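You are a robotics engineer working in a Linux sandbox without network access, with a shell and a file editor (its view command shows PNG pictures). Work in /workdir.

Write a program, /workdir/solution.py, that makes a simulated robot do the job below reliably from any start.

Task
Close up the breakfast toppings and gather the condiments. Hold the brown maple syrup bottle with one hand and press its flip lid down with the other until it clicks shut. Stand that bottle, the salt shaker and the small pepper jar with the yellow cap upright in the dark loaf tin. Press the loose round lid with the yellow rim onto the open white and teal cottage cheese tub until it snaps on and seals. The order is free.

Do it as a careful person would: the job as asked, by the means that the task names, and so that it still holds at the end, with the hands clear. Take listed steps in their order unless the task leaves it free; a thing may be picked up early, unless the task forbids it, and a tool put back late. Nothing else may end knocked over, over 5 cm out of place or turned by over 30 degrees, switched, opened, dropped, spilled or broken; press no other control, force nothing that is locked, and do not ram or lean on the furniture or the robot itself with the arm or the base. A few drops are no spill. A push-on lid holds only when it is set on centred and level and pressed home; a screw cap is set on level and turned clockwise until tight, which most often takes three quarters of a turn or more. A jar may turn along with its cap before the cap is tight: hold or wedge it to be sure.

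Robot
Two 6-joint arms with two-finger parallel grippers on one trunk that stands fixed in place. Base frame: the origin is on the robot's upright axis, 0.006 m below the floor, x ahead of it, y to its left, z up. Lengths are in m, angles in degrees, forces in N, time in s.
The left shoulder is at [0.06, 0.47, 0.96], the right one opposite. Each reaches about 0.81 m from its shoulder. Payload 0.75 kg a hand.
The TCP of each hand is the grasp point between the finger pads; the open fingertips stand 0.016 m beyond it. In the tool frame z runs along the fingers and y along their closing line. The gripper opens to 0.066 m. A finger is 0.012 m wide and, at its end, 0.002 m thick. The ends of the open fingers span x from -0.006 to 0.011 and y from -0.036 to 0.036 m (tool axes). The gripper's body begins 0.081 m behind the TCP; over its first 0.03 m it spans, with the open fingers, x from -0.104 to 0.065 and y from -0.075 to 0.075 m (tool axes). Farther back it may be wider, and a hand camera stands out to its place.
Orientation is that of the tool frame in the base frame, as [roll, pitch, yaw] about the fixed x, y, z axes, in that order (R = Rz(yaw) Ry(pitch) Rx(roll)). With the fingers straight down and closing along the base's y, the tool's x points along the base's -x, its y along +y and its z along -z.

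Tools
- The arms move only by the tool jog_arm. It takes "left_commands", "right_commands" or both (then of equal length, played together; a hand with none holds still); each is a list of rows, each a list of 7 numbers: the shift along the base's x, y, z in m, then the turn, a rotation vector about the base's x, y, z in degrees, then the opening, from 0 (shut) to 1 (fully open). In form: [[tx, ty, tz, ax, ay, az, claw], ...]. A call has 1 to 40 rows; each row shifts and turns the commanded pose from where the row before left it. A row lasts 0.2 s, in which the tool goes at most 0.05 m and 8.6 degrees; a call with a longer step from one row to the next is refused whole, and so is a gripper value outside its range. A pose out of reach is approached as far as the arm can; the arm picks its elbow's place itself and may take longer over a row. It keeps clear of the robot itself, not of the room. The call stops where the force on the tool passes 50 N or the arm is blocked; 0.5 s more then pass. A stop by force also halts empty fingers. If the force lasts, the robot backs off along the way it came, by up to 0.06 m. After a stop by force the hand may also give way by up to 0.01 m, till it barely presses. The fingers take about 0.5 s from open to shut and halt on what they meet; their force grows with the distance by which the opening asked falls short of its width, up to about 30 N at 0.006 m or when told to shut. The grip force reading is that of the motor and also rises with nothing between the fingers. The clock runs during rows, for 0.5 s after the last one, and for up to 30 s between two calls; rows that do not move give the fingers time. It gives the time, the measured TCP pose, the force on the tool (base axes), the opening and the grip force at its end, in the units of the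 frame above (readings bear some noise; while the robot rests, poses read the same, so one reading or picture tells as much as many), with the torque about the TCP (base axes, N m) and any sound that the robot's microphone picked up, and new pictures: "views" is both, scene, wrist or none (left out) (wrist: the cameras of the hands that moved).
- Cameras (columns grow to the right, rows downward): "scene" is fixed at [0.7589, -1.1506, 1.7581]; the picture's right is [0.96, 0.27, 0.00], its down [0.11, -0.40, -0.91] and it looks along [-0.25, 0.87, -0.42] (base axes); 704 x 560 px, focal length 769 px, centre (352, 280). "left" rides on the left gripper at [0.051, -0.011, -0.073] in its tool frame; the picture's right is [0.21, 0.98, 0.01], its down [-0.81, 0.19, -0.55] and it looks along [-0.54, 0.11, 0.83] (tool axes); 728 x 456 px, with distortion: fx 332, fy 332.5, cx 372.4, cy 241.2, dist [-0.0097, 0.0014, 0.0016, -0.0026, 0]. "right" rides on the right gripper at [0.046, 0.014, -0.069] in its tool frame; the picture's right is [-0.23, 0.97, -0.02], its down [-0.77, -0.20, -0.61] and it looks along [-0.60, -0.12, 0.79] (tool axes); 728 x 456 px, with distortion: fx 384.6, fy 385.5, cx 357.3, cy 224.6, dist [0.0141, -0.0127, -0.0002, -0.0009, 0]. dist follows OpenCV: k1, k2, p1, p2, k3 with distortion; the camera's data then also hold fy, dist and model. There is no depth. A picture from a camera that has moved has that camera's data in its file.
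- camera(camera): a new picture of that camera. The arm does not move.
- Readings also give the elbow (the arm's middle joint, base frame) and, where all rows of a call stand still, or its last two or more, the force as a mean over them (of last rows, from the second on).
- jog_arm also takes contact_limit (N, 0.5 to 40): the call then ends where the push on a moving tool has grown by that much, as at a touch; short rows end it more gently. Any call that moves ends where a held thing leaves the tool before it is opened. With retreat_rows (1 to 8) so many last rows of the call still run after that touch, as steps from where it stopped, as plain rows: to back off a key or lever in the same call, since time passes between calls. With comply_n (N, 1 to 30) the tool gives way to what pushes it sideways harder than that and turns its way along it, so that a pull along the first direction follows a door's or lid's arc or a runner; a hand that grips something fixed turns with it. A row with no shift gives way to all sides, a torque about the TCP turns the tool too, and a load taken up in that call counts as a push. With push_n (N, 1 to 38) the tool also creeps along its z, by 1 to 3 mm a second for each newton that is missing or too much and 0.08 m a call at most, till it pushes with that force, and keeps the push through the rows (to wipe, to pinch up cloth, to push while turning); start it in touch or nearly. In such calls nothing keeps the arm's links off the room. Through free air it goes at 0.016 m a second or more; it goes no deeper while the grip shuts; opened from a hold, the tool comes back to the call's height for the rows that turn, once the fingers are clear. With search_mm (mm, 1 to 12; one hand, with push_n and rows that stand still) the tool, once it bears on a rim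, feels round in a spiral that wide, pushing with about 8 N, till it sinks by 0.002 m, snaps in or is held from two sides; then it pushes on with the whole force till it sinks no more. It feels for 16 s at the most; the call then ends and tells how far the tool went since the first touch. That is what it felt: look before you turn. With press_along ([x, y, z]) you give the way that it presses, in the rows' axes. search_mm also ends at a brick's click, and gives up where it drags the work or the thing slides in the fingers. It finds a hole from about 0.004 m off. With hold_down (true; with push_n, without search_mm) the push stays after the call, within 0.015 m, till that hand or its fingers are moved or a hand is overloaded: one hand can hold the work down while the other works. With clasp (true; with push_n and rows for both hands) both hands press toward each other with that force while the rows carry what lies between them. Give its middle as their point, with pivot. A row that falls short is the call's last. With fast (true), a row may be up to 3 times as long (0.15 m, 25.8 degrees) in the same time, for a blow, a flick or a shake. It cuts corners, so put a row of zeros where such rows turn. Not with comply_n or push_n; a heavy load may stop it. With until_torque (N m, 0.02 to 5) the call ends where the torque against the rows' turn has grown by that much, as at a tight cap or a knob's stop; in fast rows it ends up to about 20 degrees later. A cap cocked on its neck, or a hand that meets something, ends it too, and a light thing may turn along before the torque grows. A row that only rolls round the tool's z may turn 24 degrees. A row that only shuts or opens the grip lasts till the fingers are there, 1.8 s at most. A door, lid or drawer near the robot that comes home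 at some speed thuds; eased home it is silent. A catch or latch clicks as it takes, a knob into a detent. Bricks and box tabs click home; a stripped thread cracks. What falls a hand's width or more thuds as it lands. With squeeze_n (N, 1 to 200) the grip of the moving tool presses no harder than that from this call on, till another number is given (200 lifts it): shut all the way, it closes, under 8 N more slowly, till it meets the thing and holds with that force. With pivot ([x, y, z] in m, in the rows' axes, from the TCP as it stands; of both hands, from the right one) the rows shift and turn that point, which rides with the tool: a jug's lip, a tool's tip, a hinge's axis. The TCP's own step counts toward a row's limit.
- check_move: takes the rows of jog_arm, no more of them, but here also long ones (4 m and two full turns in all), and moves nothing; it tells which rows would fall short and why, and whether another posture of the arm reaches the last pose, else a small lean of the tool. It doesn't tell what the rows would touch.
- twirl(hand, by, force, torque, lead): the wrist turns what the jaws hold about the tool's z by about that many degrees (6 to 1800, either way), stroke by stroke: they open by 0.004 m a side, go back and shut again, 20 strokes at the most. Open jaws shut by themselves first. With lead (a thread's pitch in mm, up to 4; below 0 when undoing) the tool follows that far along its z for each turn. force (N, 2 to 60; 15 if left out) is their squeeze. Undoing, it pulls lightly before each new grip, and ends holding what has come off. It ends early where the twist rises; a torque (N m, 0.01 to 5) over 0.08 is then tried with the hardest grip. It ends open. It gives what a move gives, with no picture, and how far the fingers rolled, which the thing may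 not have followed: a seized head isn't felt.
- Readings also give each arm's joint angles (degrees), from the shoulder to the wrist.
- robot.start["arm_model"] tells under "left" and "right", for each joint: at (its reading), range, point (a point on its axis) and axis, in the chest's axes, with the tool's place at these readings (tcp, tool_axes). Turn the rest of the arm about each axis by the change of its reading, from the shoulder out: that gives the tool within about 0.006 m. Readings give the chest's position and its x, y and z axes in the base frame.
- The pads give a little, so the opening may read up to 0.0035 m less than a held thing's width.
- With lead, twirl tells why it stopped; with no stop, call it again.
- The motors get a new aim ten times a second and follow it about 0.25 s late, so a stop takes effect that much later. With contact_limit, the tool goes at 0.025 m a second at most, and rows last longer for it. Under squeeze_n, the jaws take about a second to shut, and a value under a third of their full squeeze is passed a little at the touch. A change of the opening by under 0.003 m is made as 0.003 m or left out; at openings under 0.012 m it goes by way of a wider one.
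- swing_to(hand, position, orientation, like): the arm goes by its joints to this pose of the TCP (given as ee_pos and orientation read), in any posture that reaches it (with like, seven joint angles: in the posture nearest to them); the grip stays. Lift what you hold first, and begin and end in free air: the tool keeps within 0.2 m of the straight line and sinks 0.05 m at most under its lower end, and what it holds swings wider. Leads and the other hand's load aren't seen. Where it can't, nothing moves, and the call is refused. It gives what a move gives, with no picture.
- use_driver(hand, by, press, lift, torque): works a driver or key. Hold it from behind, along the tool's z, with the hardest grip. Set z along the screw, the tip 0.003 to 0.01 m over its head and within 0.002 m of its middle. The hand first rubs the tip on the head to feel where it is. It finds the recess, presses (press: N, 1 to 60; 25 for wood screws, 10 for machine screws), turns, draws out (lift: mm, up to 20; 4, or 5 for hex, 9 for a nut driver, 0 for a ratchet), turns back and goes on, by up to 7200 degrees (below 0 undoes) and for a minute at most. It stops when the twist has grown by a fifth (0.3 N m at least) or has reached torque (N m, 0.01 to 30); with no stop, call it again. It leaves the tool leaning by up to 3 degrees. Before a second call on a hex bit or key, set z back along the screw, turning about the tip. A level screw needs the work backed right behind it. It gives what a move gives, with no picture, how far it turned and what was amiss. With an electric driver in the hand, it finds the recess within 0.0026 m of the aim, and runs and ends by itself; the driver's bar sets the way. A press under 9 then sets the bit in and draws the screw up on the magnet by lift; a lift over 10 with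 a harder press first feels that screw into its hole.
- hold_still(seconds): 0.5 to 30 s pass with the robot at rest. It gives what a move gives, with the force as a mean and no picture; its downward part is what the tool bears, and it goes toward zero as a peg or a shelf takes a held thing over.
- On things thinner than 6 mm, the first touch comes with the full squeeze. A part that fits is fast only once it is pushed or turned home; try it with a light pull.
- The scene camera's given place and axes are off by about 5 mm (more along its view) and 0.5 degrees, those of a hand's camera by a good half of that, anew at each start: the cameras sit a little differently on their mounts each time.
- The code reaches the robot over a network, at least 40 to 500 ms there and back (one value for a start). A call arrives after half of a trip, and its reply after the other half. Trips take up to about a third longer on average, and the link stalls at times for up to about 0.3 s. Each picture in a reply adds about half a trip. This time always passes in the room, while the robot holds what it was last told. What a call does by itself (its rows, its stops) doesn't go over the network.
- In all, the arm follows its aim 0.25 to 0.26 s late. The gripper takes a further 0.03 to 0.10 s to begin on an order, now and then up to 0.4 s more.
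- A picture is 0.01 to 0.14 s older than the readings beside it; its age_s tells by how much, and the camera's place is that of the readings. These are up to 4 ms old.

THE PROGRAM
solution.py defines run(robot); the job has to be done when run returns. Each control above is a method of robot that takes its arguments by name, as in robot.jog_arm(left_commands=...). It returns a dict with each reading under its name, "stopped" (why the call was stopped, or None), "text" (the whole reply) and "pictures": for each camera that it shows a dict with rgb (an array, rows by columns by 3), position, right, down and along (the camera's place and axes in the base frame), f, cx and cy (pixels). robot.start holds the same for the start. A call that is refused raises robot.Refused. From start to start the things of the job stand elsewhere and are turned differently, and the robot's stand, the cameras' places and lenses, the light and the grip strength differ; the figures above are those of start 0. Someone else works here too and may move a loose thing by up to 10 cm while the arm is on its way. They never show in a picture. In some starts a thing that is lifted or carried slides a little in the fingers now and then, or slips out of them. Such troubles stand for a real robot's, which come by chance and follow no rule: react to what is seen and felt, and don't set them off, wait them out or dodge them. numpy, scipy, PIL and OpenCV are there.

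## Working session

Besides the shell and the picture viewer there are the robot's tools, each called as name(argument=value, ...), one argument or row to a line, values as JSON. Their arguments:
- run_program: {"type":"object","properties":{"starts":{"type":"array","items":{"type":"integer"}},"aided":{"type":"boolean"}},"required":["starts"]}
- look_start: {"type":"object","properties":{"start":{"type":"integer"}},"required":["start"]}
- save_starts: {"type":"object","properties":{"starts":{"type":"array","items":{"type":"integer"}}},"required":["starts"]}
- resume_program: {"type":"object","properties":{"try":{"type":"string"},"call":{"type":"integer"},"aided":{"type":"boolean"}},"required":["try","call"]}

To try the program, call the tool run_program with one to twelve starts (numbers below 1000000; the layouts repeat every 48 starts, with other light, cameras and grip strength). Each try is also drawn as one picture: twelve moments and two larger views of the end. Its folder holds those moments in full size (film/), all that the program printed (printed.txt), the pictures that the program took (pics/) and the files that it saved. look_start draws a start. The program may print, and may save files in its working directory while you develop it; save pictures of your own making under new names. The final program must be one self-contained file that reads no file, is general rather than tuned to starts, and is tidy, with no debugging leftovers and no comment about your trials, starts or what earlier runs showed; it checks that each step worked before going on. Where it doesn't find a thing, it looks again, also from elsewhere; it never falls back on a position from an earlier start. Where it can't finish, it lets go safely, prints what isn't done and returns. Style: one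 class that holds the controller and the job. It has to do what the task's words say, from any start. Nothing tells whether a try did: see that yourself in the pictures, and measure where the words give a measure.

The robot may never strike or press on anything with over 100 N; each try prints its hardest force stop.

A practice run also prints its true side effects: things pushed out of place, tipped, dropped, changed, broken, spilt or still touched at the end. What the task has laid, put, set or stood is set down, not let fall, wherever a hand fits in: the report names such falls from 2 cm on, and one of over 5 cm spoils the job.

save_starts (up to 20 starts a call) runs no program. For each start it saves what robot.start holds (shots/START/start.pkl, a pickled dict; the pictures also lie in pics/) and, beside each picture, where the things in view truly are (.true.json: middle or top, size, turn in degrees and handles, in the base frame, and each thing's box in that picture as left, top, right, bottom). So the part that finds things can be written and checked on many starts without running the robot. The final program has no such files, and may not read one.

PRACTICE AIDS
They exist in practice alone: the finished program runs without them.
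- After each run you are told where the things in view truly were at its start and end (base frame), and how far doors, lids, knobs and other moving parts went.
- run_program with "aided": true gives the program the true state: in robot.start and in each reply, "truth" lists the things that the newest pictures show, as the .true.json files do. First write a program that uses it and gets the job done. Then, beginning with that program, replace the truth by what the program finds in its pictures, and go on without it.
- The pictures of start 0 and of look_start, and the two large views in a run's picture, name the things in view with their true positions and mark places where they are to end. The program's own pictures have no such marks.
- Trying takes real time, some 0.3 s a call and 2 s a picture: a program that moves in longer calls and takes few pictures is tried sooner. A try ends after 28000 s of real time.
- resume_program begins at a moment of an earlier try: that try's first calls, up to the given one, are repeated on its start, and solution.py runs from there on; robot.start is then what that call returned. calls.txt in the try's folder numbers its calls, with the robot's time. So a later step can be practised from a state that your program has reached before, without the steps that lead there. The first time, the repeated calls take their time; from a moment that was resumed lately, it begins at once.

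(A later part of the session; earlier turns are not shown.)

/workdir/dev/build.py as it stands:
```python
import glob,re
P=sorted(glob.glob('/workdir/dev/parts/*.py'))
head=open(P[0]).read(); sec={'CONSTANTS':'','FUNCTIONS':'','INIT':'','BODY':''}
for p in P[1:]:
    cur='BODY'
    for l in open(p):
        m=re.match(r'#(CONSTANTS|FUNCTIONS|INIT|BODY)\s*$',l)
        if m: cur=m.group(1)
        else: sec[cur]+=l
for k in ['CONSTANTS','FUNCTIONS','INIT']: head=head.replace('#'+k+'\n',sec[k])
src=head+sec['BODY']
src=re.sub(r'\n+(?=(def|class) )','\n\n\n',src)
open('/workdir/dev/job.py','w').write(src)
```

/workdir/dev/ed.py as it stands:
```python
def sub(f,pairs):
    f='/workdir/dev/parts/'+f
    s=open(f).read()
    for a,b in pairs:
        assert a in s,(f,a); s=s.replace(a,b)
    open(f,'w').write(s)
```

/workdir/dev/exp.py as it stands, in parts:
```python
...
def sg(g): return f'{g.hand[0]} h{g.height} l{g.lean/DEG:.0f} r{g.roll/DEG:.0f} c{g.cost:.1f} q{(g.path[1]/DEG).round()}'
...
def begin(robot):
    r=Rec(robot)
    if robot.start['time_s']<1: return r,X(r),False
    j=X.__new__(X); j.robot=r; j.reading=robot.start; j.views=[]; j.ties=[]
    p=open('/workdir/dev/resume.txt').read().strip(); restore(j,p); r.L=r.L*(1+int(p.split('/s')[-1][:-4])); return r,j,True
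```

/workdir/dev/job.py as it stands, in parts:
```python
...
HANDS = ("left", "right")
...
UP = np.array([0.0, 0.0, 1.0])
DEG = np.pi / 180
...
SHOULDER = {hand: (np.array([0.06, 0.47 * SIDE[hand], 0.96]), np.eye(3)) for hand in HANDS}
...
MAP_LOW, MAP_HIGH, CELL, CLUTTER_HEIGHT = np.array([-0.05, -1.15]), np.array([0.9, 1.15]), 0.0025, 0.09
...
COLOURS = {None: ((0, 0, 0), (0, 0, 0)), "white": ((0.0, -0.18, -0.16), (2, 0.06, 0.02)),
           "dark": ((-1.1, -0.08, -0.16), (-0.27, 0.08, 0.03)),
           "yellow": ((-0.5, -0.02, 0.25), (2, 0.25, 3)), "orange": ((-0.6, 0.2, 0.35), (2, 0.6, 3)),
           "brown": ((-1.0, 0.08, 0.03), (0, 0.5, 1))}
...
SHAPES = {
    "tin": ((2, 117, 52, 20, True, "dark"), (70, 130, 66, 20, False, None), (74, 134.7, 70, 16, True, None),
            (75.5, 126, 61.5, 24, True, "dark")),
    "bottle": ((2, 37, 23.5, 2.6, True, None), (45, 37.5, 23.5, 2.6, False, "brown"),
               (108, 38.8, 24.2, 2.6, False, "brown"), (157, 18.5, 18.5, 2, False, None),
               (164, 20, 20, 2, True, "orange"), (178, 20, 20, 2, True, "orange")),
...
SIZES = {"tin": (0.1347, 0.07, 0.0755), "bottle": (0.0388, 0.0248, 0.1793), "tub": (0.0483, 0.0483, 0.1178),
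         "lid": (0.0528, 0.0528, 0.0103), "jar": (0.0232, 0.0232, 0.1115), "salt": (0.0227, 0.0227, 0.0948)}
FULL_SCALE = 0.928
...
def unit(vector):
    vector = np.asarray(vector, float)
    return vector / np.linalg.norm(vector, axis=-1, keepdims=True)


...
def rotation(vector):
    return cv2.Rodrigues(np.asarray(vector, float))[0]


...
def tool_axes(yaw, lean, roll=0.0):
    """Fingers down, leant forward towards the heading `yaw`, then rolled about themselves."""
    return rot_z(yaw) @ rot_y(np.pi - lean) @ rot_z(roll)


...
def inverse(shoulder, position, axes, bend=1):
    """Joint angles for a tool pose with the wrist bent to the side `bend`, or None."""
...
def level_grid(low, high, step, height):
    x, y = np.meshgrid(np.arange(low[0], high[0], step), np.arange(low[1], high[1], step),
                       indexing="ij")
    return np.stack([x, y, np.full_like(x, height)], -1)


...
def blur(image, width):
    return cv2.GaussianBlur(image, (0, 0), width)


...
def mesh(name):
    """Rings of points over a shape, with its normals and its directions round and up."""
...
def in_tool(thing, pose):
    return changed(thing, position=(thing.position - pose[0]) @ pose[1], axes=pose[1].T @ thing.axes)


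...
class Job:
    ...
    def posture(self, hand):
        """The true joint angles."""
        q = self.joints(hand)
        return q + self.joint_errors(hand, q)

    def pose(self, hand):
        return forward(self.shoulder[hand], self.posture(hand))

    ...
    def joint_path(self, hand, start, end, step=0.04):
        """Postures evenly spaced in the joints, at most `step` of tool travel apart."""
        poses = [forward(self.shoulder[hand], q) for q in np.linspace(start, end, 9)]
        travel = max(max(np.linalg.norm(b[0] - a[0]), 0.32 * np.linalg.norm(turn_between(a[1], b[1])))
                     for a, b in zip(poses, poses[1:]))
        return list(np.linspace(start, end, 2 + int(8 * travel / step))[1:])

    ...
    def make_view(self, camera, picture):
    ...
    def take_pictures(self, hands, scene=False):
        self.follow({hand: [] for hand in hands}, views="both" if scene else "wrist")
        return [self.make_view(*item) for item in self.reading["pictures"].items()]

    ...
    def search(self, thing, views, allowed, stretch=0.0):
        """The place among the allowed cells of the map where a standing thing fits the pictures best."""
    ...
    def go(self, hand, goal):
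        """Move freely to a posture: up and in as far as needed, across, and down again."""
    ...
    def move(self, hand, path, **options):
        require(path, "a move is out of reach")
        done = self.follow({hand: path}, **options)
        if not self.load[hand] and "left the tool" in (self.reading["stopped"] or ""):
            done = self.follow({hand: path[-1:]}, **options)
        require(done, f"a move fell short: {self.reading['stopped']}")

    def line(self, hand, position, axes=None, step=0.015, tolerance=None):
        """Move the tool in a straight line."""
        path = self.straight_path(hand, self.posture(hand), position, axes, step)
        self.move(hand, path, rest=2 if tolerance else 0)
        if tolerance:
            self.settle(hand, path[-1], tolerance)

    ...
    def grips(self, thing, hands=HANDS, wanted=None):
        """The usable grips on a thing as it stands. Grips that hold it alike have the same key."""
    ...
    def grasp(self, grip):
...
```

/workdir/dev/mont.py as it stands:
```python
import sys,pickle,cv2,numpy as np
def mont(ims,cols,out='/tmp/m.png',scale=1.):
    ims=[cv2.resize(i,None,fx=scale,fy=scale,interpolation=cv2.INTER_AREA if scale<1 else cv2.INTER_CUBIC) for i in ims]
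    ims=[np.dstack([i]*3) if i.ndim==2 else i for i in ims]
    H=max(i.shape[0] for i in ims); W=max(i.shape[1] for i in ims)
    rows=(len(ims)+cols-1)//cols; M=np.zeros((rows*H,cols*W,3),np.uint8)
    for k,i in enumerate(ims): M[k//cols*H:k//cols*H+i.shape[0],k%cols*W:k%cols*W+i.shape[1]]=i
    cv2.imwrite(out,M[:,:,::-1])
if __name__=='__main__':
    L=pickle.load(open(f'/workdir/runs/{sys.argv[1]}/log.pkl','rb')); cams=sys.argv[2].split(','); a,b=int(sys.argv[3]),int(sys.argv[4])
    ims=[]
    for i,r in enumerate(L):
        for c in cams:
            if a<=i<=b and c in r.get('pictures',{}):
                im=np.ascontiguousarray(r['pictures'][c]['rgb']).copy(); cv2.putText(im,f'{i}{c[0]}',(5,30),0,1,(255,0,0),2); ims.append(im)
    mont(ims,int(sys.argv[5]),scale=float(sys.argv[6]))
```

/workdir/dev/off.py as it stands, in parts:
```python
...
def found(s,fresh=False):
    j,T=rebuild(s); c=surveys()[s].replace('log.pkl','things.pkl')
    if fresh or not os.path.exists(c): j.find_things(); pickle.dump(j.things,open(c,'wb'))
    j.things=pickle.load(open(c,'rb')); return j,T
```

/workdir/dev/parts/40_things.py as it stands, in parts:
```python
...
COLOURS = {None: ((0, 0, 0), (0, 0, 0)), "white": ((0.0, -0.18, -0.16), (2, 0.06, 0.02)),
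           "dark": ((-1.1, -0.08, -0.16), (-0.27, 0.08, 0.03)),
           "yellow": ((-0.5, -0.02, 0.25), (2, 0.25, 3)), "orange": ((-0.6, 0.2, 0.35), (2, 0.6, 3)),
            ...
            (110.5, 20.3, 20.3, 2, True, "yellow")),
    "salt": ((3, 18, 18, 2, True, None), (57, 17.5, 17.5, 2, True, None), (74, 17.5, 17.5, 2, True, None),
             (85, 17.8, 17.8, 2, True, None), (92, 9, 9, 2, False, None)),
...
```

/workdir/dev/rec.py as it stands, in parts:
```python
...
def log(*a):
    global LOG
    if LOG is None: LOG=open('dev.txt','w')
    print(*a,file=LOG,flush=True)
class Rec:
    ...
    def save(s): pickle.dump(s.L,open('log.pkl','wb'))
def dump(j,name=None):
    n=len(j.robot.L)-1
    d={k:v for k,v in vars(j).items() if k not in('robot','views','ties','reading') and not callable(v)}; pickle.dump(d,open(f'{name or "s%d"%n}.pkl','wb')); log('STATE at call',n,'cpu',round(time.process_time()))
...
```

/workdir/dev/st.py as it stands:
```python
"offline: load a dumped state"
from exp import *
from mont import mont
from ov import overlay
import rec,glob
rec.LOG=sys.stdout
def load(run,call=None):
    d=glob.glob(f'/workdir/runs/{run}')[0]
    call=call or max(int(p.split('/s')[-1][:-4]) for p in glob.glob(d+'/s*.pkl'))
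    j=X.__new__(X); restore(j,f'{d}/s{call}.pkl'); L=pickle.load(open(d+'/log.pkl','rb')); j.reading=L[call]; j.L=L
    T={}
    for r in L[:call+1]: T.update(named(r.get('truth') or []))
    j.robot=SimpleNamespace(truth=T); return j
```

View /tmp/m.png

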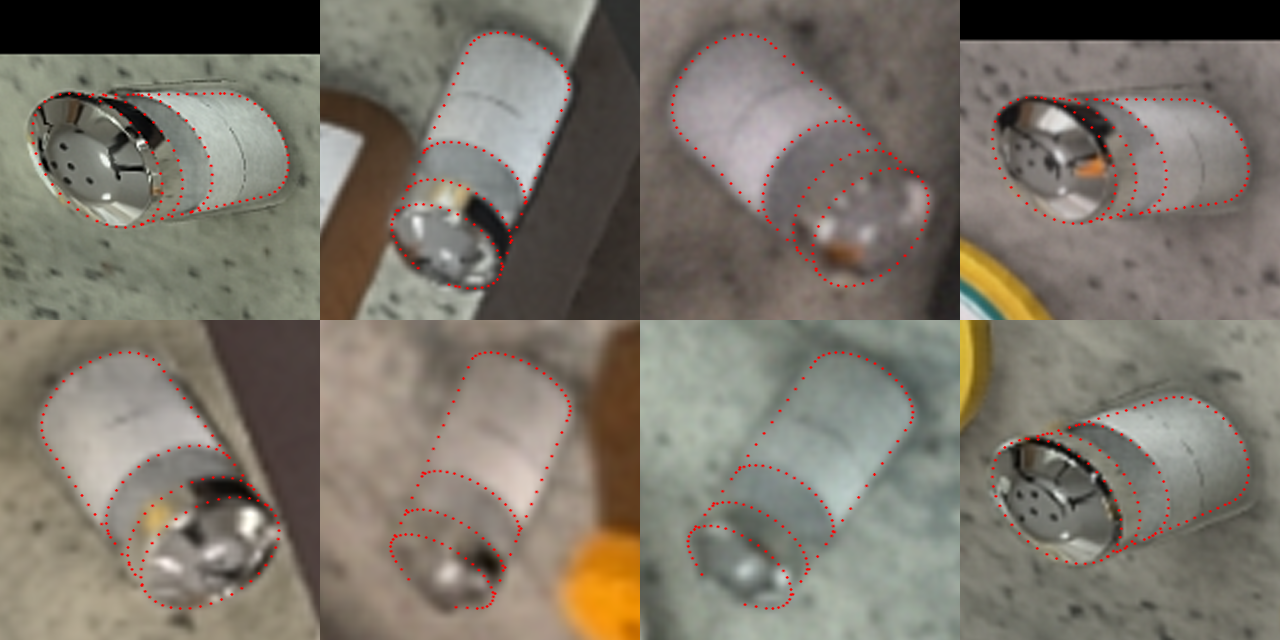

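```bash
cd /workdir/dev && export OMP_NUM_THREADS=1 OPENBLAS_NUM_THREADS=1; cat > sv.py <<'EOF'
from ov import *
import job
cv2.setNumThreads(1)
def mk(floor):
    def edge_layers(image):
        x, y = cv2.Scharr(image, -1, 1, 0, scale=1 / 32), cv2.Scharr(image, -1, 0, 1, scale=1 / 32)
        xx, yy, xy = (cv2.transform(both, np.ones((1, 3))) for both in (x * x, y * y, x * y))
        strength = 0.5 * (xx + yy) + blur(xx + yy, 2.5) + floor**2
        return blur(cv2.merge([(yy - xx) / strength, -2 * xy / strength]), 0.8)
    return edge_layers
COLOURS['pale']=((-0.2,-0.15,-0.15),(2,0.08,0.05))
for s in map(int,sys.argv[1:]):
    j,T=found(s); true=j.things.pop('salt'); o=f'{s:2}'
    grid = level_grid(MAP_LOW, MAP_HIGH, CELL, j.counter)
    reach = np.min([np.linalg.norm((grid - SHOULDER[hand][0])[..., :2], axis=2) for hand in HANDS], 0)
    depth = CELL * ndimage.distance_transform_edt(ndimage.maximum_filter(j.clutter, 9))
    allowed = (reach < 0.78) & (grid @ j.inward > j.edge + 0.015) & (depth < 0.15)&(depth>0)
    for t in j.things.values(): allowed &= np.linalg.norm(grid - t.position, axis=2) > SIZES[t.name][1] + 0.01
    for floor,col in ((.03,None),(.015,None),(.008,None),(.03,'pale'),(.015,'pale')):
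        job.edge_layers=mk(floor); SHAPES['salt']=((3,18,18,2,True,col),)+SHAPES['salt'][1:]; mesh.cache_clear()
        guess = SimpleNamespace(name='salt', position=j.counter * UP, axes=np.eye(3), size=np.full(3, j.counter / FULL_SCALE))
        a=j.search(guess,j.views,allowed,.04); b=j.search(guess,j.views,allowed&(np.linalg.norm(grid-true.position,axis=2)>.05),.04)
        o+=f' | {a.fit:.2f}{"" if np.linalg.norm(a.position-true.position)<.005 else "X"}/{b.fit:.2f}'
    print(o,b.position.round(2),round(b.sight,1),flush=True)
EOF
(python sv.py 0 3 6 9 12 13 & python sv.py 22 30 33 36 37 46; wait) 2>&1
```

```text
 0 | 0.35/0.15 | 0.36/0.15 | 0.36/0.15 | 0.49/0.25 | 0.50/0.21 [0.77 0.45 0.93] 9.9
22 | 0.30/0.23 | 0.31/0.25 | 0.31/0.23 | 0.44/0.22 | 0.45/0.23 [ 0.5  -0.61  0.8 ] 9.0
 3 | 0.35/0.18 | 0.35/0.16 | 0.35/0.18 | 0.48/0.31 | 0.48/0.30 [ 0.29 -0.65  0.9 ] 8.6
30 | 0.30/0.12 | 0.31/0.14 | 0.31/0.15 | 0.42/0.17 | 0.43/0.18 [ 0.76 -0.17  0.9 ] 11.3
 6 | 0.35/0.17 | 0.36/0.13 | 0.36/0.13 | 0.48/0.30 | 0.49/0.27 [ 0.46 -0.48  0.91] 9.9
33 | 0.29/0.14 | 0.29/0.16 | 0.30/0.14 | 0.36/0.30 | 0.37/0.30 [ 0.33 -0.1   0.91] 9.6
 9 | 0.34/0.16 | 0.34/0.16 | 0.35/0.16 | 0.46/0.22 | 0.47/0.23 [ 0.19 -0.89  0.9 ] 4.7
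36 | 0.28/0.15 | 0.28/0.15 | 0.28/0.16 | 0.41/0.22 | 0.42/0.22 [ 0.15 -0.88  0.93] 3.2
12 | 0.30/0.23 | 0.31/0.23 | 0.31/0.26 | 0.41/0.32 | 0.41/0.32 [ 0.29 -0.52  0.8 ] 9.9
37 | 0.35/0.21 | 0.36/0.23 | 0.36/0.23 | 0.43/0.27 | 0.44/0.30 [ 0.81 -0.25  0.8 ] 10.0
13 | 0.35/0.14 | 0.35/0.21 | 0.35/0.22 | 0.47/0.35 | 0.47/0.35 [ 0.78 -0.14  0.79] 9.3
46 | 0.31/0.19 | 0.32/0.19 | 0.32/0.19 | 0.42/0.32 | 0.42/0.30 [ 0.33 -0.5   0.82] 11.7
```

```bash
cd /workdir/dev && export OMP_NUM_THREADS=1 OPENBLAS_NUM_THREADS=1; python - <<'EOF'
s=open('sv.py').read()
s=s.replace("for floor,col in ((.03,None),(.015,None),(.008,None),(.03,'pale'),(.015,'pale')):","""for floor,col in ((.02,((3, 18, 18, 2, True, None), (57, 17.5, 17.5, 2, True, None), (74, 17.5, 17.5, 2, True, None),(85, 17.8, 17.8, 2, False, None), (92, 9, 9, 2, False, None))),
      (.02,((3, 18, 18, 2, True, None), (57, 17.5, 17.5, 2, True, None), (74, 17.5, 17.5, 2, False, None),(85, 17.8, 17.8, 2, False, None), (92, 9, 9, 2, False, None))),
      (.02,((3, 18, 18, 2, True, None), (57, 17.5, 17.5, 2, True, None), (72.5, 17.8, 17.8, 2, True, None),(86, 17.8, 17.8, 2, True, None), (94, 10, 10, 2, True, None))),
      (.02,((3, 18, 18, 2, True, 'pale'), (57, 17.5, 17.5, 2, True, 'dim'), (74, 17.5, 17.5, 2, True, 'dim'),(85, 17.8, 17.8, 2, True, None), (92, 9, 9, 2, False, None)))):""")
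s=s.replace("SHAPES['salt']=((3,18,18,2,True,col),)+SHAPES['salt'][1:]","SHAPES['salt']=col").replace("COLOURS['pale']=((-0.2,-0.15,-0.15),(2,0.08,0.05))","COLOURS['pale']=((-0.45,-0.15,-0.15),(.35,0.08,0.05));COLOURS['dim']=((-2,-0.15,-0.15),(.05,0.1,0.1))")
open('sv2.py','w').write(s)
EOF
(python sv2.py 0 3 6 9 12 13 & python sv2.py 22 30 33 36 37 46; wait) 2>&1
```

```text
 0 | 0.37/0.19 | 0.42/0.24 | 0.32/0.11 | 0.48/0.25 [ 0.83 -0.35  0.93] 7.5
Traceback (most recent call last):
  File "/workdir/dev/sv2.py", line 25, in <module>
    a=j.search(guess,j.views,allowed,.04); b=j.search(guess,j.views,allowed&(np.linalg.norm(grid-true.position,axis=2)>.05),.04)
  File "/workdir/dev/job.py", line 890, in search
    fit, sight = self.rate(guess, views, grain, own, guess.axes * thing.size)
                 ~~~~~~~~~^^^^^^^^^^^^^^^^^^^^^^^^^^^^^^^^^^^^^^^^^^^^^^^^^^^
  File "/workdir/dev/job.py", line 825, in rate
    low = np.clip(pixels.min(0).min(0) - 6 * shrink, 0, limit - 40).astype(int)
                  ~~~~~~~~~~~~~~~~~^^^
ValueError: zero-size array to reduction operation minimum which has no identity
22 | 0.35/0.20 | 0.38/0.28 | 0.27/0.17 | 0.45/0.23 [ 0.25 -0.5   0.8 ] 6.4
30 | 0.36/0.16 | 0.42/0.15 | 0.26/0.11 | 0.42/0.16 [ 0.4  -0.71  0.9 ] 10.8
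33 | 0.34/0.20 | 0.37/0.16 | 0.25/0.12 | 0.39/0.19 [ 0.4  -0.15  0.91] 8.9
36 | 0.32/0.15 | 0.34/0.12 | 0.25/0.15 | 0.40/0.22 [ 0.15 -0.88  0.93] 3.2
Traceback (most recent call last):
  File "/workdir/dev/sv2.py", line 25, in <module>
    a=j.search(guess,j.views,allowed,.04); b=j.search(guess,j.views,allowed&(np.linalg.norm(grid-true.position,axis=2)>.05),.04)
  File "/workdir/dev/job.py", line 890, in search
    fit, sight = self.rate(guess, views, grain, own, guess.axes * thing.size)
                 ~~~~~~~~~^^^^^^^^^^^^^^^^^^^^^^^^^^^^^^^^^^^^^^^^^^^^^^^^^^^
  File "/workdir/dev/job.py", line 825, in rate
    low = np.clip(pixels.min(0).min(0) - 6 * shrink, 0, limit - 40).astype(int)
                  ~~~~~~~~~~~~~~~~~^^^
ValueError: zero-size array to reduction operation minimum which has no identity
```

```bash
cd /workdir/dev && export OMP_NUM_THREADS=1 OPENBLAS_NUM_THREADS=1; python - <<'EOF'
import re
s=open('sv2.py').read()
a=s.index('for floor,col in'); b=s.index('        job.edge_layers=mk')
s=s[:a]+"""for floor,col in [(f,((3, 18, 18, 2, True, 'pale'), (57, 17.5, 17.5, 2, True, 'dim'), (74, 17.5, 17.5, 2, True, c),(85, 17.8, 17.8, 2, True, d), (92, 9, 9, 2, False, d))) for f,c,d in ((.03,'dim',None),(.03,'dim','dim'))]:
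"""+s[b:]
open('sv2.py','w').write(s)
EOF
(python sv2.py 0 3 6 9 12 13 & python sv2.py 22 30 33 36 37 46; wait) 2>&1
```

```text
 0 | 0.47/0.25 | 0.47/0.24 [ 0.83 -0.35  0.93] 7.5
22 | 0.44/0.22 | 0.43/0.23 [ 0.25 -0.5   0.8 ] 6.4
 3 | 0.45/0.23 | 0.43/0.21 [ 0.29 -0.64  0.9 ] 8.3
30 | 0.41/0.16 | 0.40/0.14 [ 0.54 -0.15  0.9 ] 13.2
 6 | 0.48/0.22 | 0.47/0.17 [ 0.46 -0.48  0.91] 9.8
33 | 0.38/0.19 | 0.39/0.19 [ 0.4  -0.15  0.91] 8.9
 9 | 0.47/0.22 | 0.47/0.25 [ 0.17 -0.87  0.9 ] 3.7
36 | 0.40/0.22 | 0.38/0.20 [ 0.18 -0.89  0.93] 3.3
37 | 0.48/0.24 | 0.48/0.23 [0.23 0.41 0.8 ] 10.1
12 | 0.39/0.23 | 0.38/0.24 [0.25 0.34 0.8 ] 6.1
46 | 0.44/0.26 | 0.43/0.25 [ 0.32 -0.51  0.82] 12.0
13 | 0.46/0.26 | 0.45/0.26 [ 0.23 -0.41  0.79] 5.9
```

```bash
cd /workdir/dev && df -h /workdir | tail -1; python - <<'EOF'
from ed import sub
sub('40_things.py',[('''    "salt": ((3, 18, 18, 2, True, None), (57, 17.5, 17.5, 2, True, None), (74, 17.5, 17.5, 2, True, None),''',
'''    "salt": ((3, 18, 18, 2, True, "pale"), (57, 17.5, 17.5, 2, True, "grey"), (74, 17.5, 17.5, 2, True, "grey"),'''),
('''           "dark": (''','''           "pale": ((-0.45, -0.15, -0.15), (0.35, 0.08, 0.05)), "grey": ((-2, -0.15, -0.15), (0.05, 0.1, 0.1)),
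           "dark": (''')])
EOF
python build.py
cat >> st.py <<'EOF'
def views_at(j,run,call):
    d=glob.glob(f'/workdir/runs/{run}')[0]; out=[]; keep=j.reading
    for c,p in j.L[call]['pictures'].items():
        files=sorted(glob.glob(f'{d}/pics/*_{c}.png'),key=lambda f:int(f.split('/')[-1].split('_')[0]))
        later=sum(c in r['pictures'] for r in j.L[call+1:]); j.reading=j.L[call]
        out.append(j.make_view(c,{**p,'rgb':cv2.imread(files[-1-later])[:,:,::-1]}))
    j.reading=keep; return out
EOF
cp ../runs/024_start6/s48.pkl ../runs/024_start6/s115.pkl; echo /workdir/runs/024_start6/s115.pkl > resume.txt; cat > ../solution.py <<'EOF'
import sys,time,glob
sys.path.insert(0,'/workdir/dev')
from exp import *
def run(robot):
    r,j,resumed=begin(robot)
    b=j.things['bottle']; G=j.grips(b)
    g=min((g for k,g in G.items() if k[1]>.15 and k[2]==60),key=lambda g:g.cost); log(sg(g))
    j.grasp(g); h=g.hand; j.take_pictures([h])
    j.line(h,j.pose(h)[0]+.1*UP)
    p,a=j.pose(h); y=np.cross(UP,a[:,2]); y=unit(y)
    for t in (20,40,60,80,40,0):
        j.line(h,p,rotation(t*DEG*y)@a); j.take_pictures([h])
    dump(j); r.save()
EOF
```

```text
/dev/vda        252G  3.6G   78G   5% /
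```

resume_program(
  try="024_start6",
  call=115,
  aided=true,
)

```text
start 6: the program crashed; ended at 351 s after 16 calls; force stops 0; side effects: syrup bottle is still touched; picture: runs/030_start6/film.png
truly, at the start (base frame, m): maple flavor bottle middle [0.372, 0.163, 0.998], turned -84.0 degrees; maple flavor bottle flip lid middle [0.404, 0.167, 1.103], turned to 115.8 degrees (shut 0.0, open 150.0); spice jar middle [0.461, -0.031, 0.963], turned 51.0 degrees; salt shaker middle [0.446, 0.223, 0.953], turned -54.0 degrees; dairy tub middle [0.586, -0.138, 0.968], turned -178.0 degrees; flour ramekin middle [0.484, -0.484, 0.934], turned -72.0 degrees; pastry blender middle [0.476, -0.721, 0.925], turned -92.0 degrees; rolling pin middle [0.536, 0.695, 0.938], turned -81.0 degrees; lid middle [0.444, -0.179, 0.915], turned -93.0 degrees; cereal bowl middle [0.637, -0.35, 0.945], turned -95.0 degrees; teaspoon middle [0.604, -0.587, 0.917], turned -5.0 degrees
truly, at the end (base frame, m): maple flavor bottle middle [0.38, -0.049, 1.091], turned 158.0 degrees; maple flavor bottle flip lid middle [0.374, -0.017, 1.177], turned to -0.0 degrees (shut 0.0, open 150.0); loaf tin top [0.602, 0.196, 0.915], turned -108.0 degrees; spice jar middle [0.603, 0.207, 0.967], turned 23.0 degrees; salt shaker middle [0.586, 0.139, 0.958], turned -1.0 degrees; dairy tub middle [0.586, -0.138, 0.968], turned -178.0 degrees; lid middle [0.444, -0.179, 0.915], turned -93.0 degrees; lid middle [0.603, 0.207, 1.014], turned 23.0 degrees; loaf tin middle [0.602, 0.196, 0.947], turned -108.0 degrees
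truly, parts that move: maple flavor bottle flip lid turns from 0 (shut) to 150 (open) degrees: 115.8 at the start, -0 to 115.9 on the way, -0 at the end; island middle drawer slides from 0 (shut) to 420 (open) mm: 0 at the start, 0 to 0 on the way, 0 at the end
Traceback (most recent call last):
  File "solution.py", line 12, in run
    j.line(h,p,rotation(t*DEG*y)@a); j.take_pictures([h])
    ~~~~~~^^^^^^^^^^^^^^^^^^^^^^^^^
  File "/workdir/dev/job.py", line 1026, in line
    self.move(hand, path, rest=2 if tolerance else 0)
    ~~~~~~~~~^^^^^^^^^^^^^^^^^^^^^^^^^^^^^^^^^^^^^^^^
  File "/workdir/dev/job.py", line 1017, in move
    require(path, "a move is out of reach")
    ~~~~~~~^^^^^^^^^^^^^^^^^^^^^^^^^^^^^^^^
  File "/workdir/dev/job.py", line 116, in require
    raise RuntimeError(trouble)
RuntimeError: a move is out of reach
```

```bash
cd /workdir/dev && grep -v 'flip lid' ../runs/030*/dev.txt | cut -c1-170 | tail -16; python - <<'EOF'
from st import *
ims=[]
j=load('030*'); cs=[k for k,r in enumerate(j.L) if r['pictures'] and k>115]
for k in (cs[1],cs[5]): ims+=[v.rgb for v in views_at(j,'030*',k)]
for run in ('022_start3','022_start6'):
    j=load(run)
    for l in open(f'/workdir/runs/{run}/dev.txt'):
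        if 'carry/take_pictures' in l: ims+=[v.rgb for v in views_at(j,run,int(l.split()[0][1:])) if v.camera!='scene']
mont(ims,3,scale=.6)
EOF
```

```text
CONFIRM bottle [ 0.3712 -0.0143  0.9088] yaw160 tilt0.0 fit0.47/0.67 s1.0 shift [-1.3 -1.9  0. ]
  #119 332.3 _run_code/grasp/line r3 [0.3851, -0.0546, 1.105] F[1.8, -0.1, -7.4] w0.0584 0.1  
  #120 333.7 grasp/line/settle r3 [0.3858, -0.0537, 1.1127] F[-0.8, 0.9, -8.1] w0.0584 0.0  
  #121 335.2 grasp/line/settle r3 [0.3868, -0.0548, 1.1131] F[-1.4, 1.6, -7.3] w0.0584 0.0  
  #122 336.6 grasp/line/settle r3 [0.3867, -0.0561, 1.1097] F[4.4, 0.4, -5.2] w0.0584 0.1  
  #123 338.6 _run_code/grasp/line r6 [0.3814, -0.0249, 1.0956] F[-12.5, -12.4, -3.8] w0.0584 0.1  
  #124 340.1 grasp/line/settle r3 [0.3804, -0.0231, 1.093] F[-8.1, -8.4, -3.1] w0.0584 0.0  
  #125 341.5 grasp/line/settle r3 [0.3804, -0.0231, 1.093] F[-4.9, -3.5, 0.2] w0.0584 0.1  
  #126 342.9 grasp/line/settle r3 [0.379, -0.0243, 1.0916] F[-15.4, -10.0, -5.2] w0.0584 0.1  
  #127 344.6 _run_code/grasp/set_fingers r3 [0.3792, -0.0243, 1.0917] F[-3.9, -3.4, -0.1] w0.0388 26.4  
  #128 345.6 _run_module_as_main/_run_code/take_pictures r1 [0.3792, -0.0243, 1.0917] F[-3.9, -2.6, 0.8] w0.0388 25.8  
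  #129 348.0 _run_module_as_main/_run_code/line r7 [0.3765, -0.0274, 1.179] F[-13.5, -8.4, -13.3] w0.0388 26.6  
      TRUE maple flavor bottle [0.372, -0.015, 1.085] by [ 3. -4. 87.] tilt 1 yaw 158.0 
  #130 350.0 _run_module_as_main/_run_code/line r5 [0.3737, -0.0322, 1.1781] F[-19.3, -17.9, -20.4] w0.0388 25.7  
      TRUE maple flavor bottle [0.379, -0.049, 1.091] by [  7. -34.   6.] tilt 21 yaw 157.0 
  #131 351.0 _run_module_as_main/_run_code/take_pictures r1 [0.3742, -0.0322, 1.1778] F[-19.9, -18.6, -21.1] w0.0388 25.8  Traceback (most recent call last):
  File "<stdin>", line 3, in <module>
  File "/workdir/dev/st.py", line 9, in load
    call=call or max(int(p.split('/s')[-1][:-4]) for p in glob.glob(d+'/s*.pkl'))
                 ~~~^^^^^^^^^^^^^^^^^^^^^^^^^^^^^^^^^^^^^^^^^^^^^^^^^^^^^^^^^^^^^
ValueError: max() iterable argument is empty
```

View /tmp/m.png

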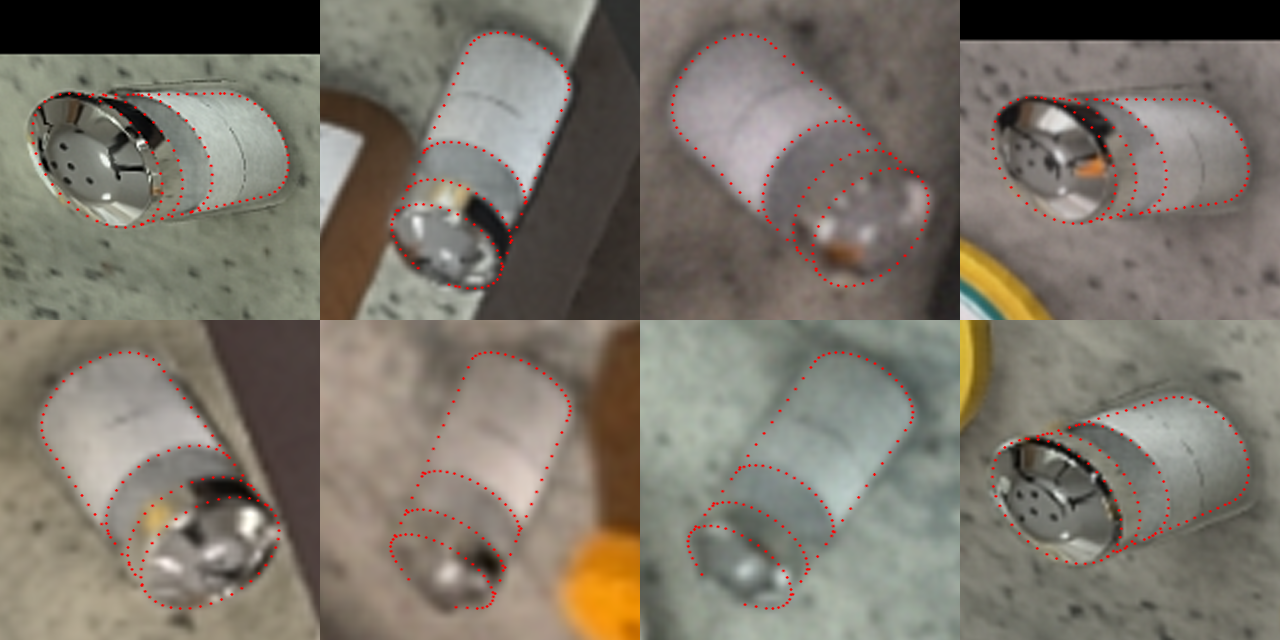

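```bash
cd /workdir/dev && python - <<'EOF'
s=open('../solution.py').read()
s=s.replace("j.line(h,p,rotation(t*DEG*y)@a)","j.move(h,j.joint_path(h,j.posture(h),q+[0,0,0,0,0,-np.sign(q[5])*t*DEG*0]-np.array([0,0,0,0,t*DEG,0]),.02))").replace("    p,a=j.pose(h);","    j.go(h,inverse(j.shoulder[h],np.array([.45,-.47,1.22]),tool_axes(0,g.lean,g.roll))); q=j.posture(h); p,a=j.pose(h);").replace("(20,40,60,80,40,0)","(-20,-40,-60,-75,-40,0)")
open('../solution.py','w').write(s)
EOF
```

```text
(no output)
```

resume_program(
  try="024_start6",
  call=115,
  aided=true,
)

```text
start 6: the program crashed; ended at 344 s after 11 calls; force stops 0; side effects: syrup bottle is still touched; picture: runs/031_start6/film.png
truly, at the start (base frame, m): maple flavor bottle middle [0.372, 0.163, 0.998], turned -84.0 degrees; maple flavor bottle flip lid middle [0.404, 0.167, 1.103], turned to 115.8 degrees (shut 0.0, open 150.0); spice jar middle [0.461, -0.031, 0.963], turned 51.0 degrees; salt shaker middle [0.446, 0.223, 0.953], turned -54.0 degrees; dairy tub middle [0.586, -0.138, 0.968], turned -178.0 degrees; flour ramekin middle [0.484, -0.484, 0.934], turned -72.0 degrees; pastry blender middle [0.476, -0.721, 0.925], turned -92.0 degrees; rolling pin middle [0.536, 0.695, 0.938], turned -81.0 degrees; lid middle [0.444, -0.179, 0.915], turned -93.0 degrees; cereal bowl middle [0.637, -0.35, 0.945], turned -95.0 degrees; teaspoon middle [0.604, -0.587, 0.917], turned -5.0 degrees
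truly, at the end (base frame, m): maple flavor bottle middle [0.371, -0.015, 1.086], turned 158.0 degrees; maple flavor bottle flip lid middle [0.373, -0.012, 1.178], turned to -0.0 degrees (shut 0.0, open 150.0); loaf tin top [0.602, 0.196, 0.915], turned -108.0 degrees; spice jar middle [0.603, 0.207, 0.967], turned 23.0 degrees; salt shaker middle [0.586, 0.139, 0.958], turned -1.0 degrees; dairy tub middle [0.586, -0.138, 0.968], turned -178.0 degrees; lid middle [0.444, -0.179, 0.915], turned -93.0 degrees; lid middle [0.603, 0.207, 1.014], turned 23.0 degrees; loaf tin middle [0.602, 0.196, 0.947], turned -108.0 degrees
truly, parts that move: maple flavor bottle flip lid turns from 0 (shut) to 150 (open) degrees: 115.8 at the start, -0 to 115.8 on the way, -0 at the end; island middle drawer slides from 0 (shut) to 420 (open) mm: 0 at the start, 0 to 0 on the way, 0 at the end
Traceback (most recent call last):
  File "solution.py", line 10, in run
    j.go(h,inverse(j.shoulder[h],np.array([.45,-.47,1.22]),tool_axes(0,g.lean,g.roll))); q=j.posture(h); p,a=j.pose(h); y=np.cross(UP,a[:,2]); y=unit(y)
    ~~~~^^^^^^^^^^^^^^^^^^^^^^^^^^^^^^^^^^^^^^^^^^^^^^^^^^^^^^^^^^^^^^^^^^^^^^^^^^^^^^^
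  File "/workdir/dev/job.py", line 1001, in go
    position = forward(self.shoulder[hand], q)[0]
               ~~~~~~~^^^^^^^^^^^^^^^^^^^^^^^^
  File "/workdir/dev/job.py", line 170, in forward
    forearm = shoulder[1] @ rot_z(q[0]) @ rot_y(q[1] + q[2])
                                  ~^^^
TypeError: 'NoneType' object is not subscriptable
```

```bash
cd /workdir/dev && grep -v 'flip lid' ../runs/031*/dev.txt | cut -c1-170 | tail -22; python - <<'EOF'
from st import *
ims=[]
j=load('031*'); cs=[k for k,r in enumerate(j.L) if r['pictures'] and k>115]
for k in (cs[1],cs[5]): ims+=[v.rgb for v in views_at(j,'031*',k)]
for run in ('022_start3','022_start6'):
    j=load(run)
    for l in open(f'/workdir/runs/{run}/dev.txt'):
        if 'carry/take_pictures' in l: ims+=[v.rgb for v in views_at(j,run,int(l.split()[0][1:])) if v.camera!='scene']
mont(ims,3,scale=.6)
EOF
```

```text
r h0.169 l60 r180 c0.1 q[39. 17. 82. 61. 60. 96.]
  #116 322.7 grasp/park/go l40 [0.2723, 0.4818, 1.2354] F[1.9, -1.4, -7.3] w0.0655 0.0  
  #117 329.1 _run_code/grasp/go r26 [0.3901, -0.059, 1.1057] F[3.1, 0.9, 6.3] w0.0655 0.0  
  #118 330.2 confirm/confirm/take_pictures r1 [0.3901, -0.059, 1.1057] F[3.0, -0.8, 6.4] w0.0655 0.1  
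CONFIRM bottle [ 0.3713 -0.0143  0.9088] yaw160 tilt0.0 fit0.45/0.67 s1.0 shift [-1.2 -1.8  0. ]
  #119 332.2 _run_code/grasp/line r3 [0.3862, -0.0541, 1.1089] F[14.7, 7.6, 0.8] w0.0584 0.1  
  #120 334.2 _run_code/grasp/line r6 [0.3804, -0.0243, 1.0935] F[-12.6, -12.7, -3.6] w0.0584 0.0  
  #121 335.6 grasp/line/settle r3 [0.3818, -0.024, 1.0932] F[-13.2, -12.0, -3.5] w0.0584 0.1  
  #122 337.1 grasp/line/settle r3 [0.3827, -0.0245, 1.0928] F[-14.4, -11.0, -4.3] w0.0584 0.1  
  #123 338.5 grasp/line/settle r3 [0.3826, -0.0245, 1.0928] F[-5.6, -5.2, -1.6] w0.0584 0.0  
  #124 340.1 _run_code/grasp/set_fingers r3 [0.3819, -0.0246, 1.0927] F[0.4, -0.9, 3.7] w0.0388 26.1  
  #125 341.2 _run_module_as_main/_run_code/take_pictures r1 [0.3819, -0.0246, 1.0927] F[1.3, -0.6, 2.7] w0.0388 25.8  
  #126 343.7 _run_module_as_main/_run_code/line r7 [0.3773, -0.027, 1.1812] F[-14.3, -10.9, -14.3] w0.0388 25.7  
      TRUE maple flavor bottle [0.371, -0.015, 1.086] by [ 0. -4. 88.] tilt 2 yaw 158.0 Traceback (most recent call last):
  File "<stdin>", line 3, in <module>
  File "/workdir/dev/st.py", line 9, in load
    call=call or max(int(p.split('/s')[-1][:-4]) for p in glob.glob(d+'/s*.pkl'))
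                 ~~~^^^^^^^^^^^^^^^^^^^^^^^^^^^^^^^^^^^^^^^^^^^^^^^^^^^^^^^^^^^^^
ValueError: max() iterable argument is empty
```

```bash
cd /workdir/dev && cat > ../solution.py <<'EOF'
import sys,time,glob
sys.path.insert(0,'/workdir/dev')
from exp import *
def run(robot):
    r,j,resumed=begin(robot)
    try:
        b=j.things['bottle']; G=j.grips(b)
        g=min((g for k,g in G.items() if k[0]=='right' and k[1]>.15 and k[2]==45 and k[3]==0),key=lambda g:g.cost); log(sg(g))
        j.grasp(g); h=g.hand; j.take_pictures([h])
        j.load[h]=in_tool(j.things.pop('bottle'),j.pose(h))
        j.line(h,j.pose(h)[0]+.05*UP)
        j.go(h,inverse(j.shoulder[h],np.array([.45,-.47,1.2]),tool_axes(0,g.lean,g.roll))); q=j.posture(h)
        for t in (20,40,60,80,40,0):
            j.line(h,np.array([.45-.001*t,-.47,1.2-.0012*t]),tool_axes(0,g.lean-t*DEG,g.roll)); j.take_pictures([h])
    except RuntimeError as e: log(e)
    finally: dump(j); r.save()
EOF
```

```text
(no output)
```

resume_program(
  try="024_start6",
  call=115,
  aided=true,
)

```text
start 6: the program ran to its end; ended at 359 s after 19 calls; force stops 0; side effects: syrup bottle is still touched; picture: runs/032_start6/film.png
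truly, at the start (base frame, m): maple flavor bottle middle [0.372, 0.163, 0.998], turned -84.0 degrees; maple flavor bottle flip lid middle [0.404, 0.167, 1.103], turned to 115.8 degrees (shut 0.0, open 150.0); spice jar middle [0.461, -0.031, 0.963], turned 51.0 degrees; salt shaker middle [0.446, 0.223, 0.953], turned -54.0 degrees; dairy tub middle [0.586, -0.138, 0.968], turned -178.0 degrees; flour ramekin middle [0.484, -0.484, 0.934], turned -72.0 degrees; pastry blender middle [0.476, -0.721, 0.925], turned -92.0 degrees; rolling pin middle [0.536, 0.695, 0.938], turned -81.0 degrees; lid middle [0.444, -0.179, 0.915], turned -93.0 degrees; cereal bowl middle [0.637, -0.35, 0.945], turned -95.0 degrees; teaspoon middle [0.604, -0.587, 0.917], turned -5.0 degrees
truly, at the end (base frame, m): maple flavor bottle middle [0.35, -0.468, 1.053], turned 132.0 degrees; maple flavor bottle flip lid middle [0.397, -0.464, 1.132], turned to -0.0 degrees (shut 0.0, open 150.0); spice jar middle [0.603, 0.207, 0.967], turned 23.0 degrees; salt shaker middle [0.586, 0.139, 0.958], turned -1.0 degrees; dairy tub middle [0.586, -0.138, 0.968], turned -178.0 degrees; flour ramekin middle [0.484, -0.484, 0.934], turned -72.0 degrees; pastry blender middle [0.476, -0.721, 0.925], turned -92.0 degrees; cereal bowl middle [0.637, -0.35, 0.945], turned -95.0 degrees; teaspoon middle [0.604, -0.587, 0.917], turned -5.0 degrees; lid middle [0.444, -0.179, 0.915], turned -93.0 degrees; island right drawer middle [0.546, -0.52, 0.764], slid to 0.0 (shut 0.0, open 0.42); kitchen scale tare button middle [0.63, -0.779, 0.93], slid to -0.0 (shut 0.0, open 0.002); rolling pin middle [0.536, 0.695, 0.938], turned -81.0 degrees
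truly, parts that move: maple flavor bottle flip lid turns from 0 (shut) to 150 (open) degrees: 115.8 at the start, -0 to 115.8 on the way, -0 at the end; island middle drawer slides from 0 (shut) to 420 (open) mm: 0 at the start, 0 to 0 on the way, 0 at the end; island right drawer slides from 0 (shut) to 420 (open) mm: 0 at the start, 0 to 0 on the way, 0 at the end; kitchen scale tare button slides from 0 (shut) to 2 (open) mm: -0 at the start, -0 to -0 on the way, -0 at the end
```

```bash
cd /workdir/dev && grep -v 'flip lid\|take_p' ../runs/032*/dev.txt | cut -c1-170 | tail -14; python - <<'EOF'
from st import *
ims=[]
j=load('032*'); cs=[k for k,r in enumerate(j.L) if r['pictures'] and k>115]
for k in (cs[1],cs[-1]): ims+=[v.rgb for v in views_at(j,'032*',k)]
for run in ('022_start3','022_start6'):
    j=load(run)
    for l in open(f'/workdir/runs/{run}/dev.txt'):
        if 'carry/take_pictures' in l: ims+=[v.rgb for v in views_at(j,run,int(l.split()[0][1:])) if v.camera!='scene']
mont(ims,3,scale=.6)
EOF
```

```text
  #125 340.8 _run_code/grasp/set_fingers r3 [0.3653, -0.0197, 1.073] F[-6.7, -17.7, -2.8] w0.0388 26.3  
  #127 343.6 _run_module_as_main/_run_code/line r4 [0.3635, -0.0188, 1.117] F[-8.7, -19.8, -14.8] w0.0388 26.3  
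      TRUE maple flavor bottle [0.369, -0.012, 1.042] by [-1. -1. 44.] tilt 1 yaw 159.0 
  #128 349.9 _run_module_as_main/_run_code/go r26 [0.4436, -0.4666, 1.2034] F[11.9, 1.2, 3.9] w0.0388 26.7  
      TRUE maple flavor bottle [0.449, -0.468, 1.12] by [  80. -456.   78.] tilt 2 yaw 140.0 
  #129 351.7 _run_module_as_main/_run_code/line r5 [0.4313, -0.4639, 1.1747] F[-12.6, 1.1, -15.8] w0.0388 26.3  
      TRUE maple flavor bottle [0.409, -0.466, 1.094] by [-40.   2. -26.] tilt 19 yaw 138.0 
  #131 354.7 _run_module_as_main/_run_code/line r5 [0.4104, -0.4629, 1.1508] F[-14.8, 1.3, -16.2] w0.0388 25.9  
      TRUE maple flavor bottle [0.392, -0.468, 1.068] by [-17.  -2. -26.] tilt 14 yaw 135.0 
  #133 357.8 _run_module_as_main/_run_code/line r5 [0.3917, -0.4641, 1.1267] F[-15.5, 0.9, -14.0] w0.0388 26.4  
      TRUE maple flavor bottle [0.347, -0.468, 1.054] by [-44.   0. -14.] tilt 33 yaw 131.0 
      TRUE maple flavor bottle [0.35, -0.468, 1.053] by [ 3.  0. -1.] tilt 31 yaw 132.0 
a move is out of reach
STATE at call 134 cpu 1
```

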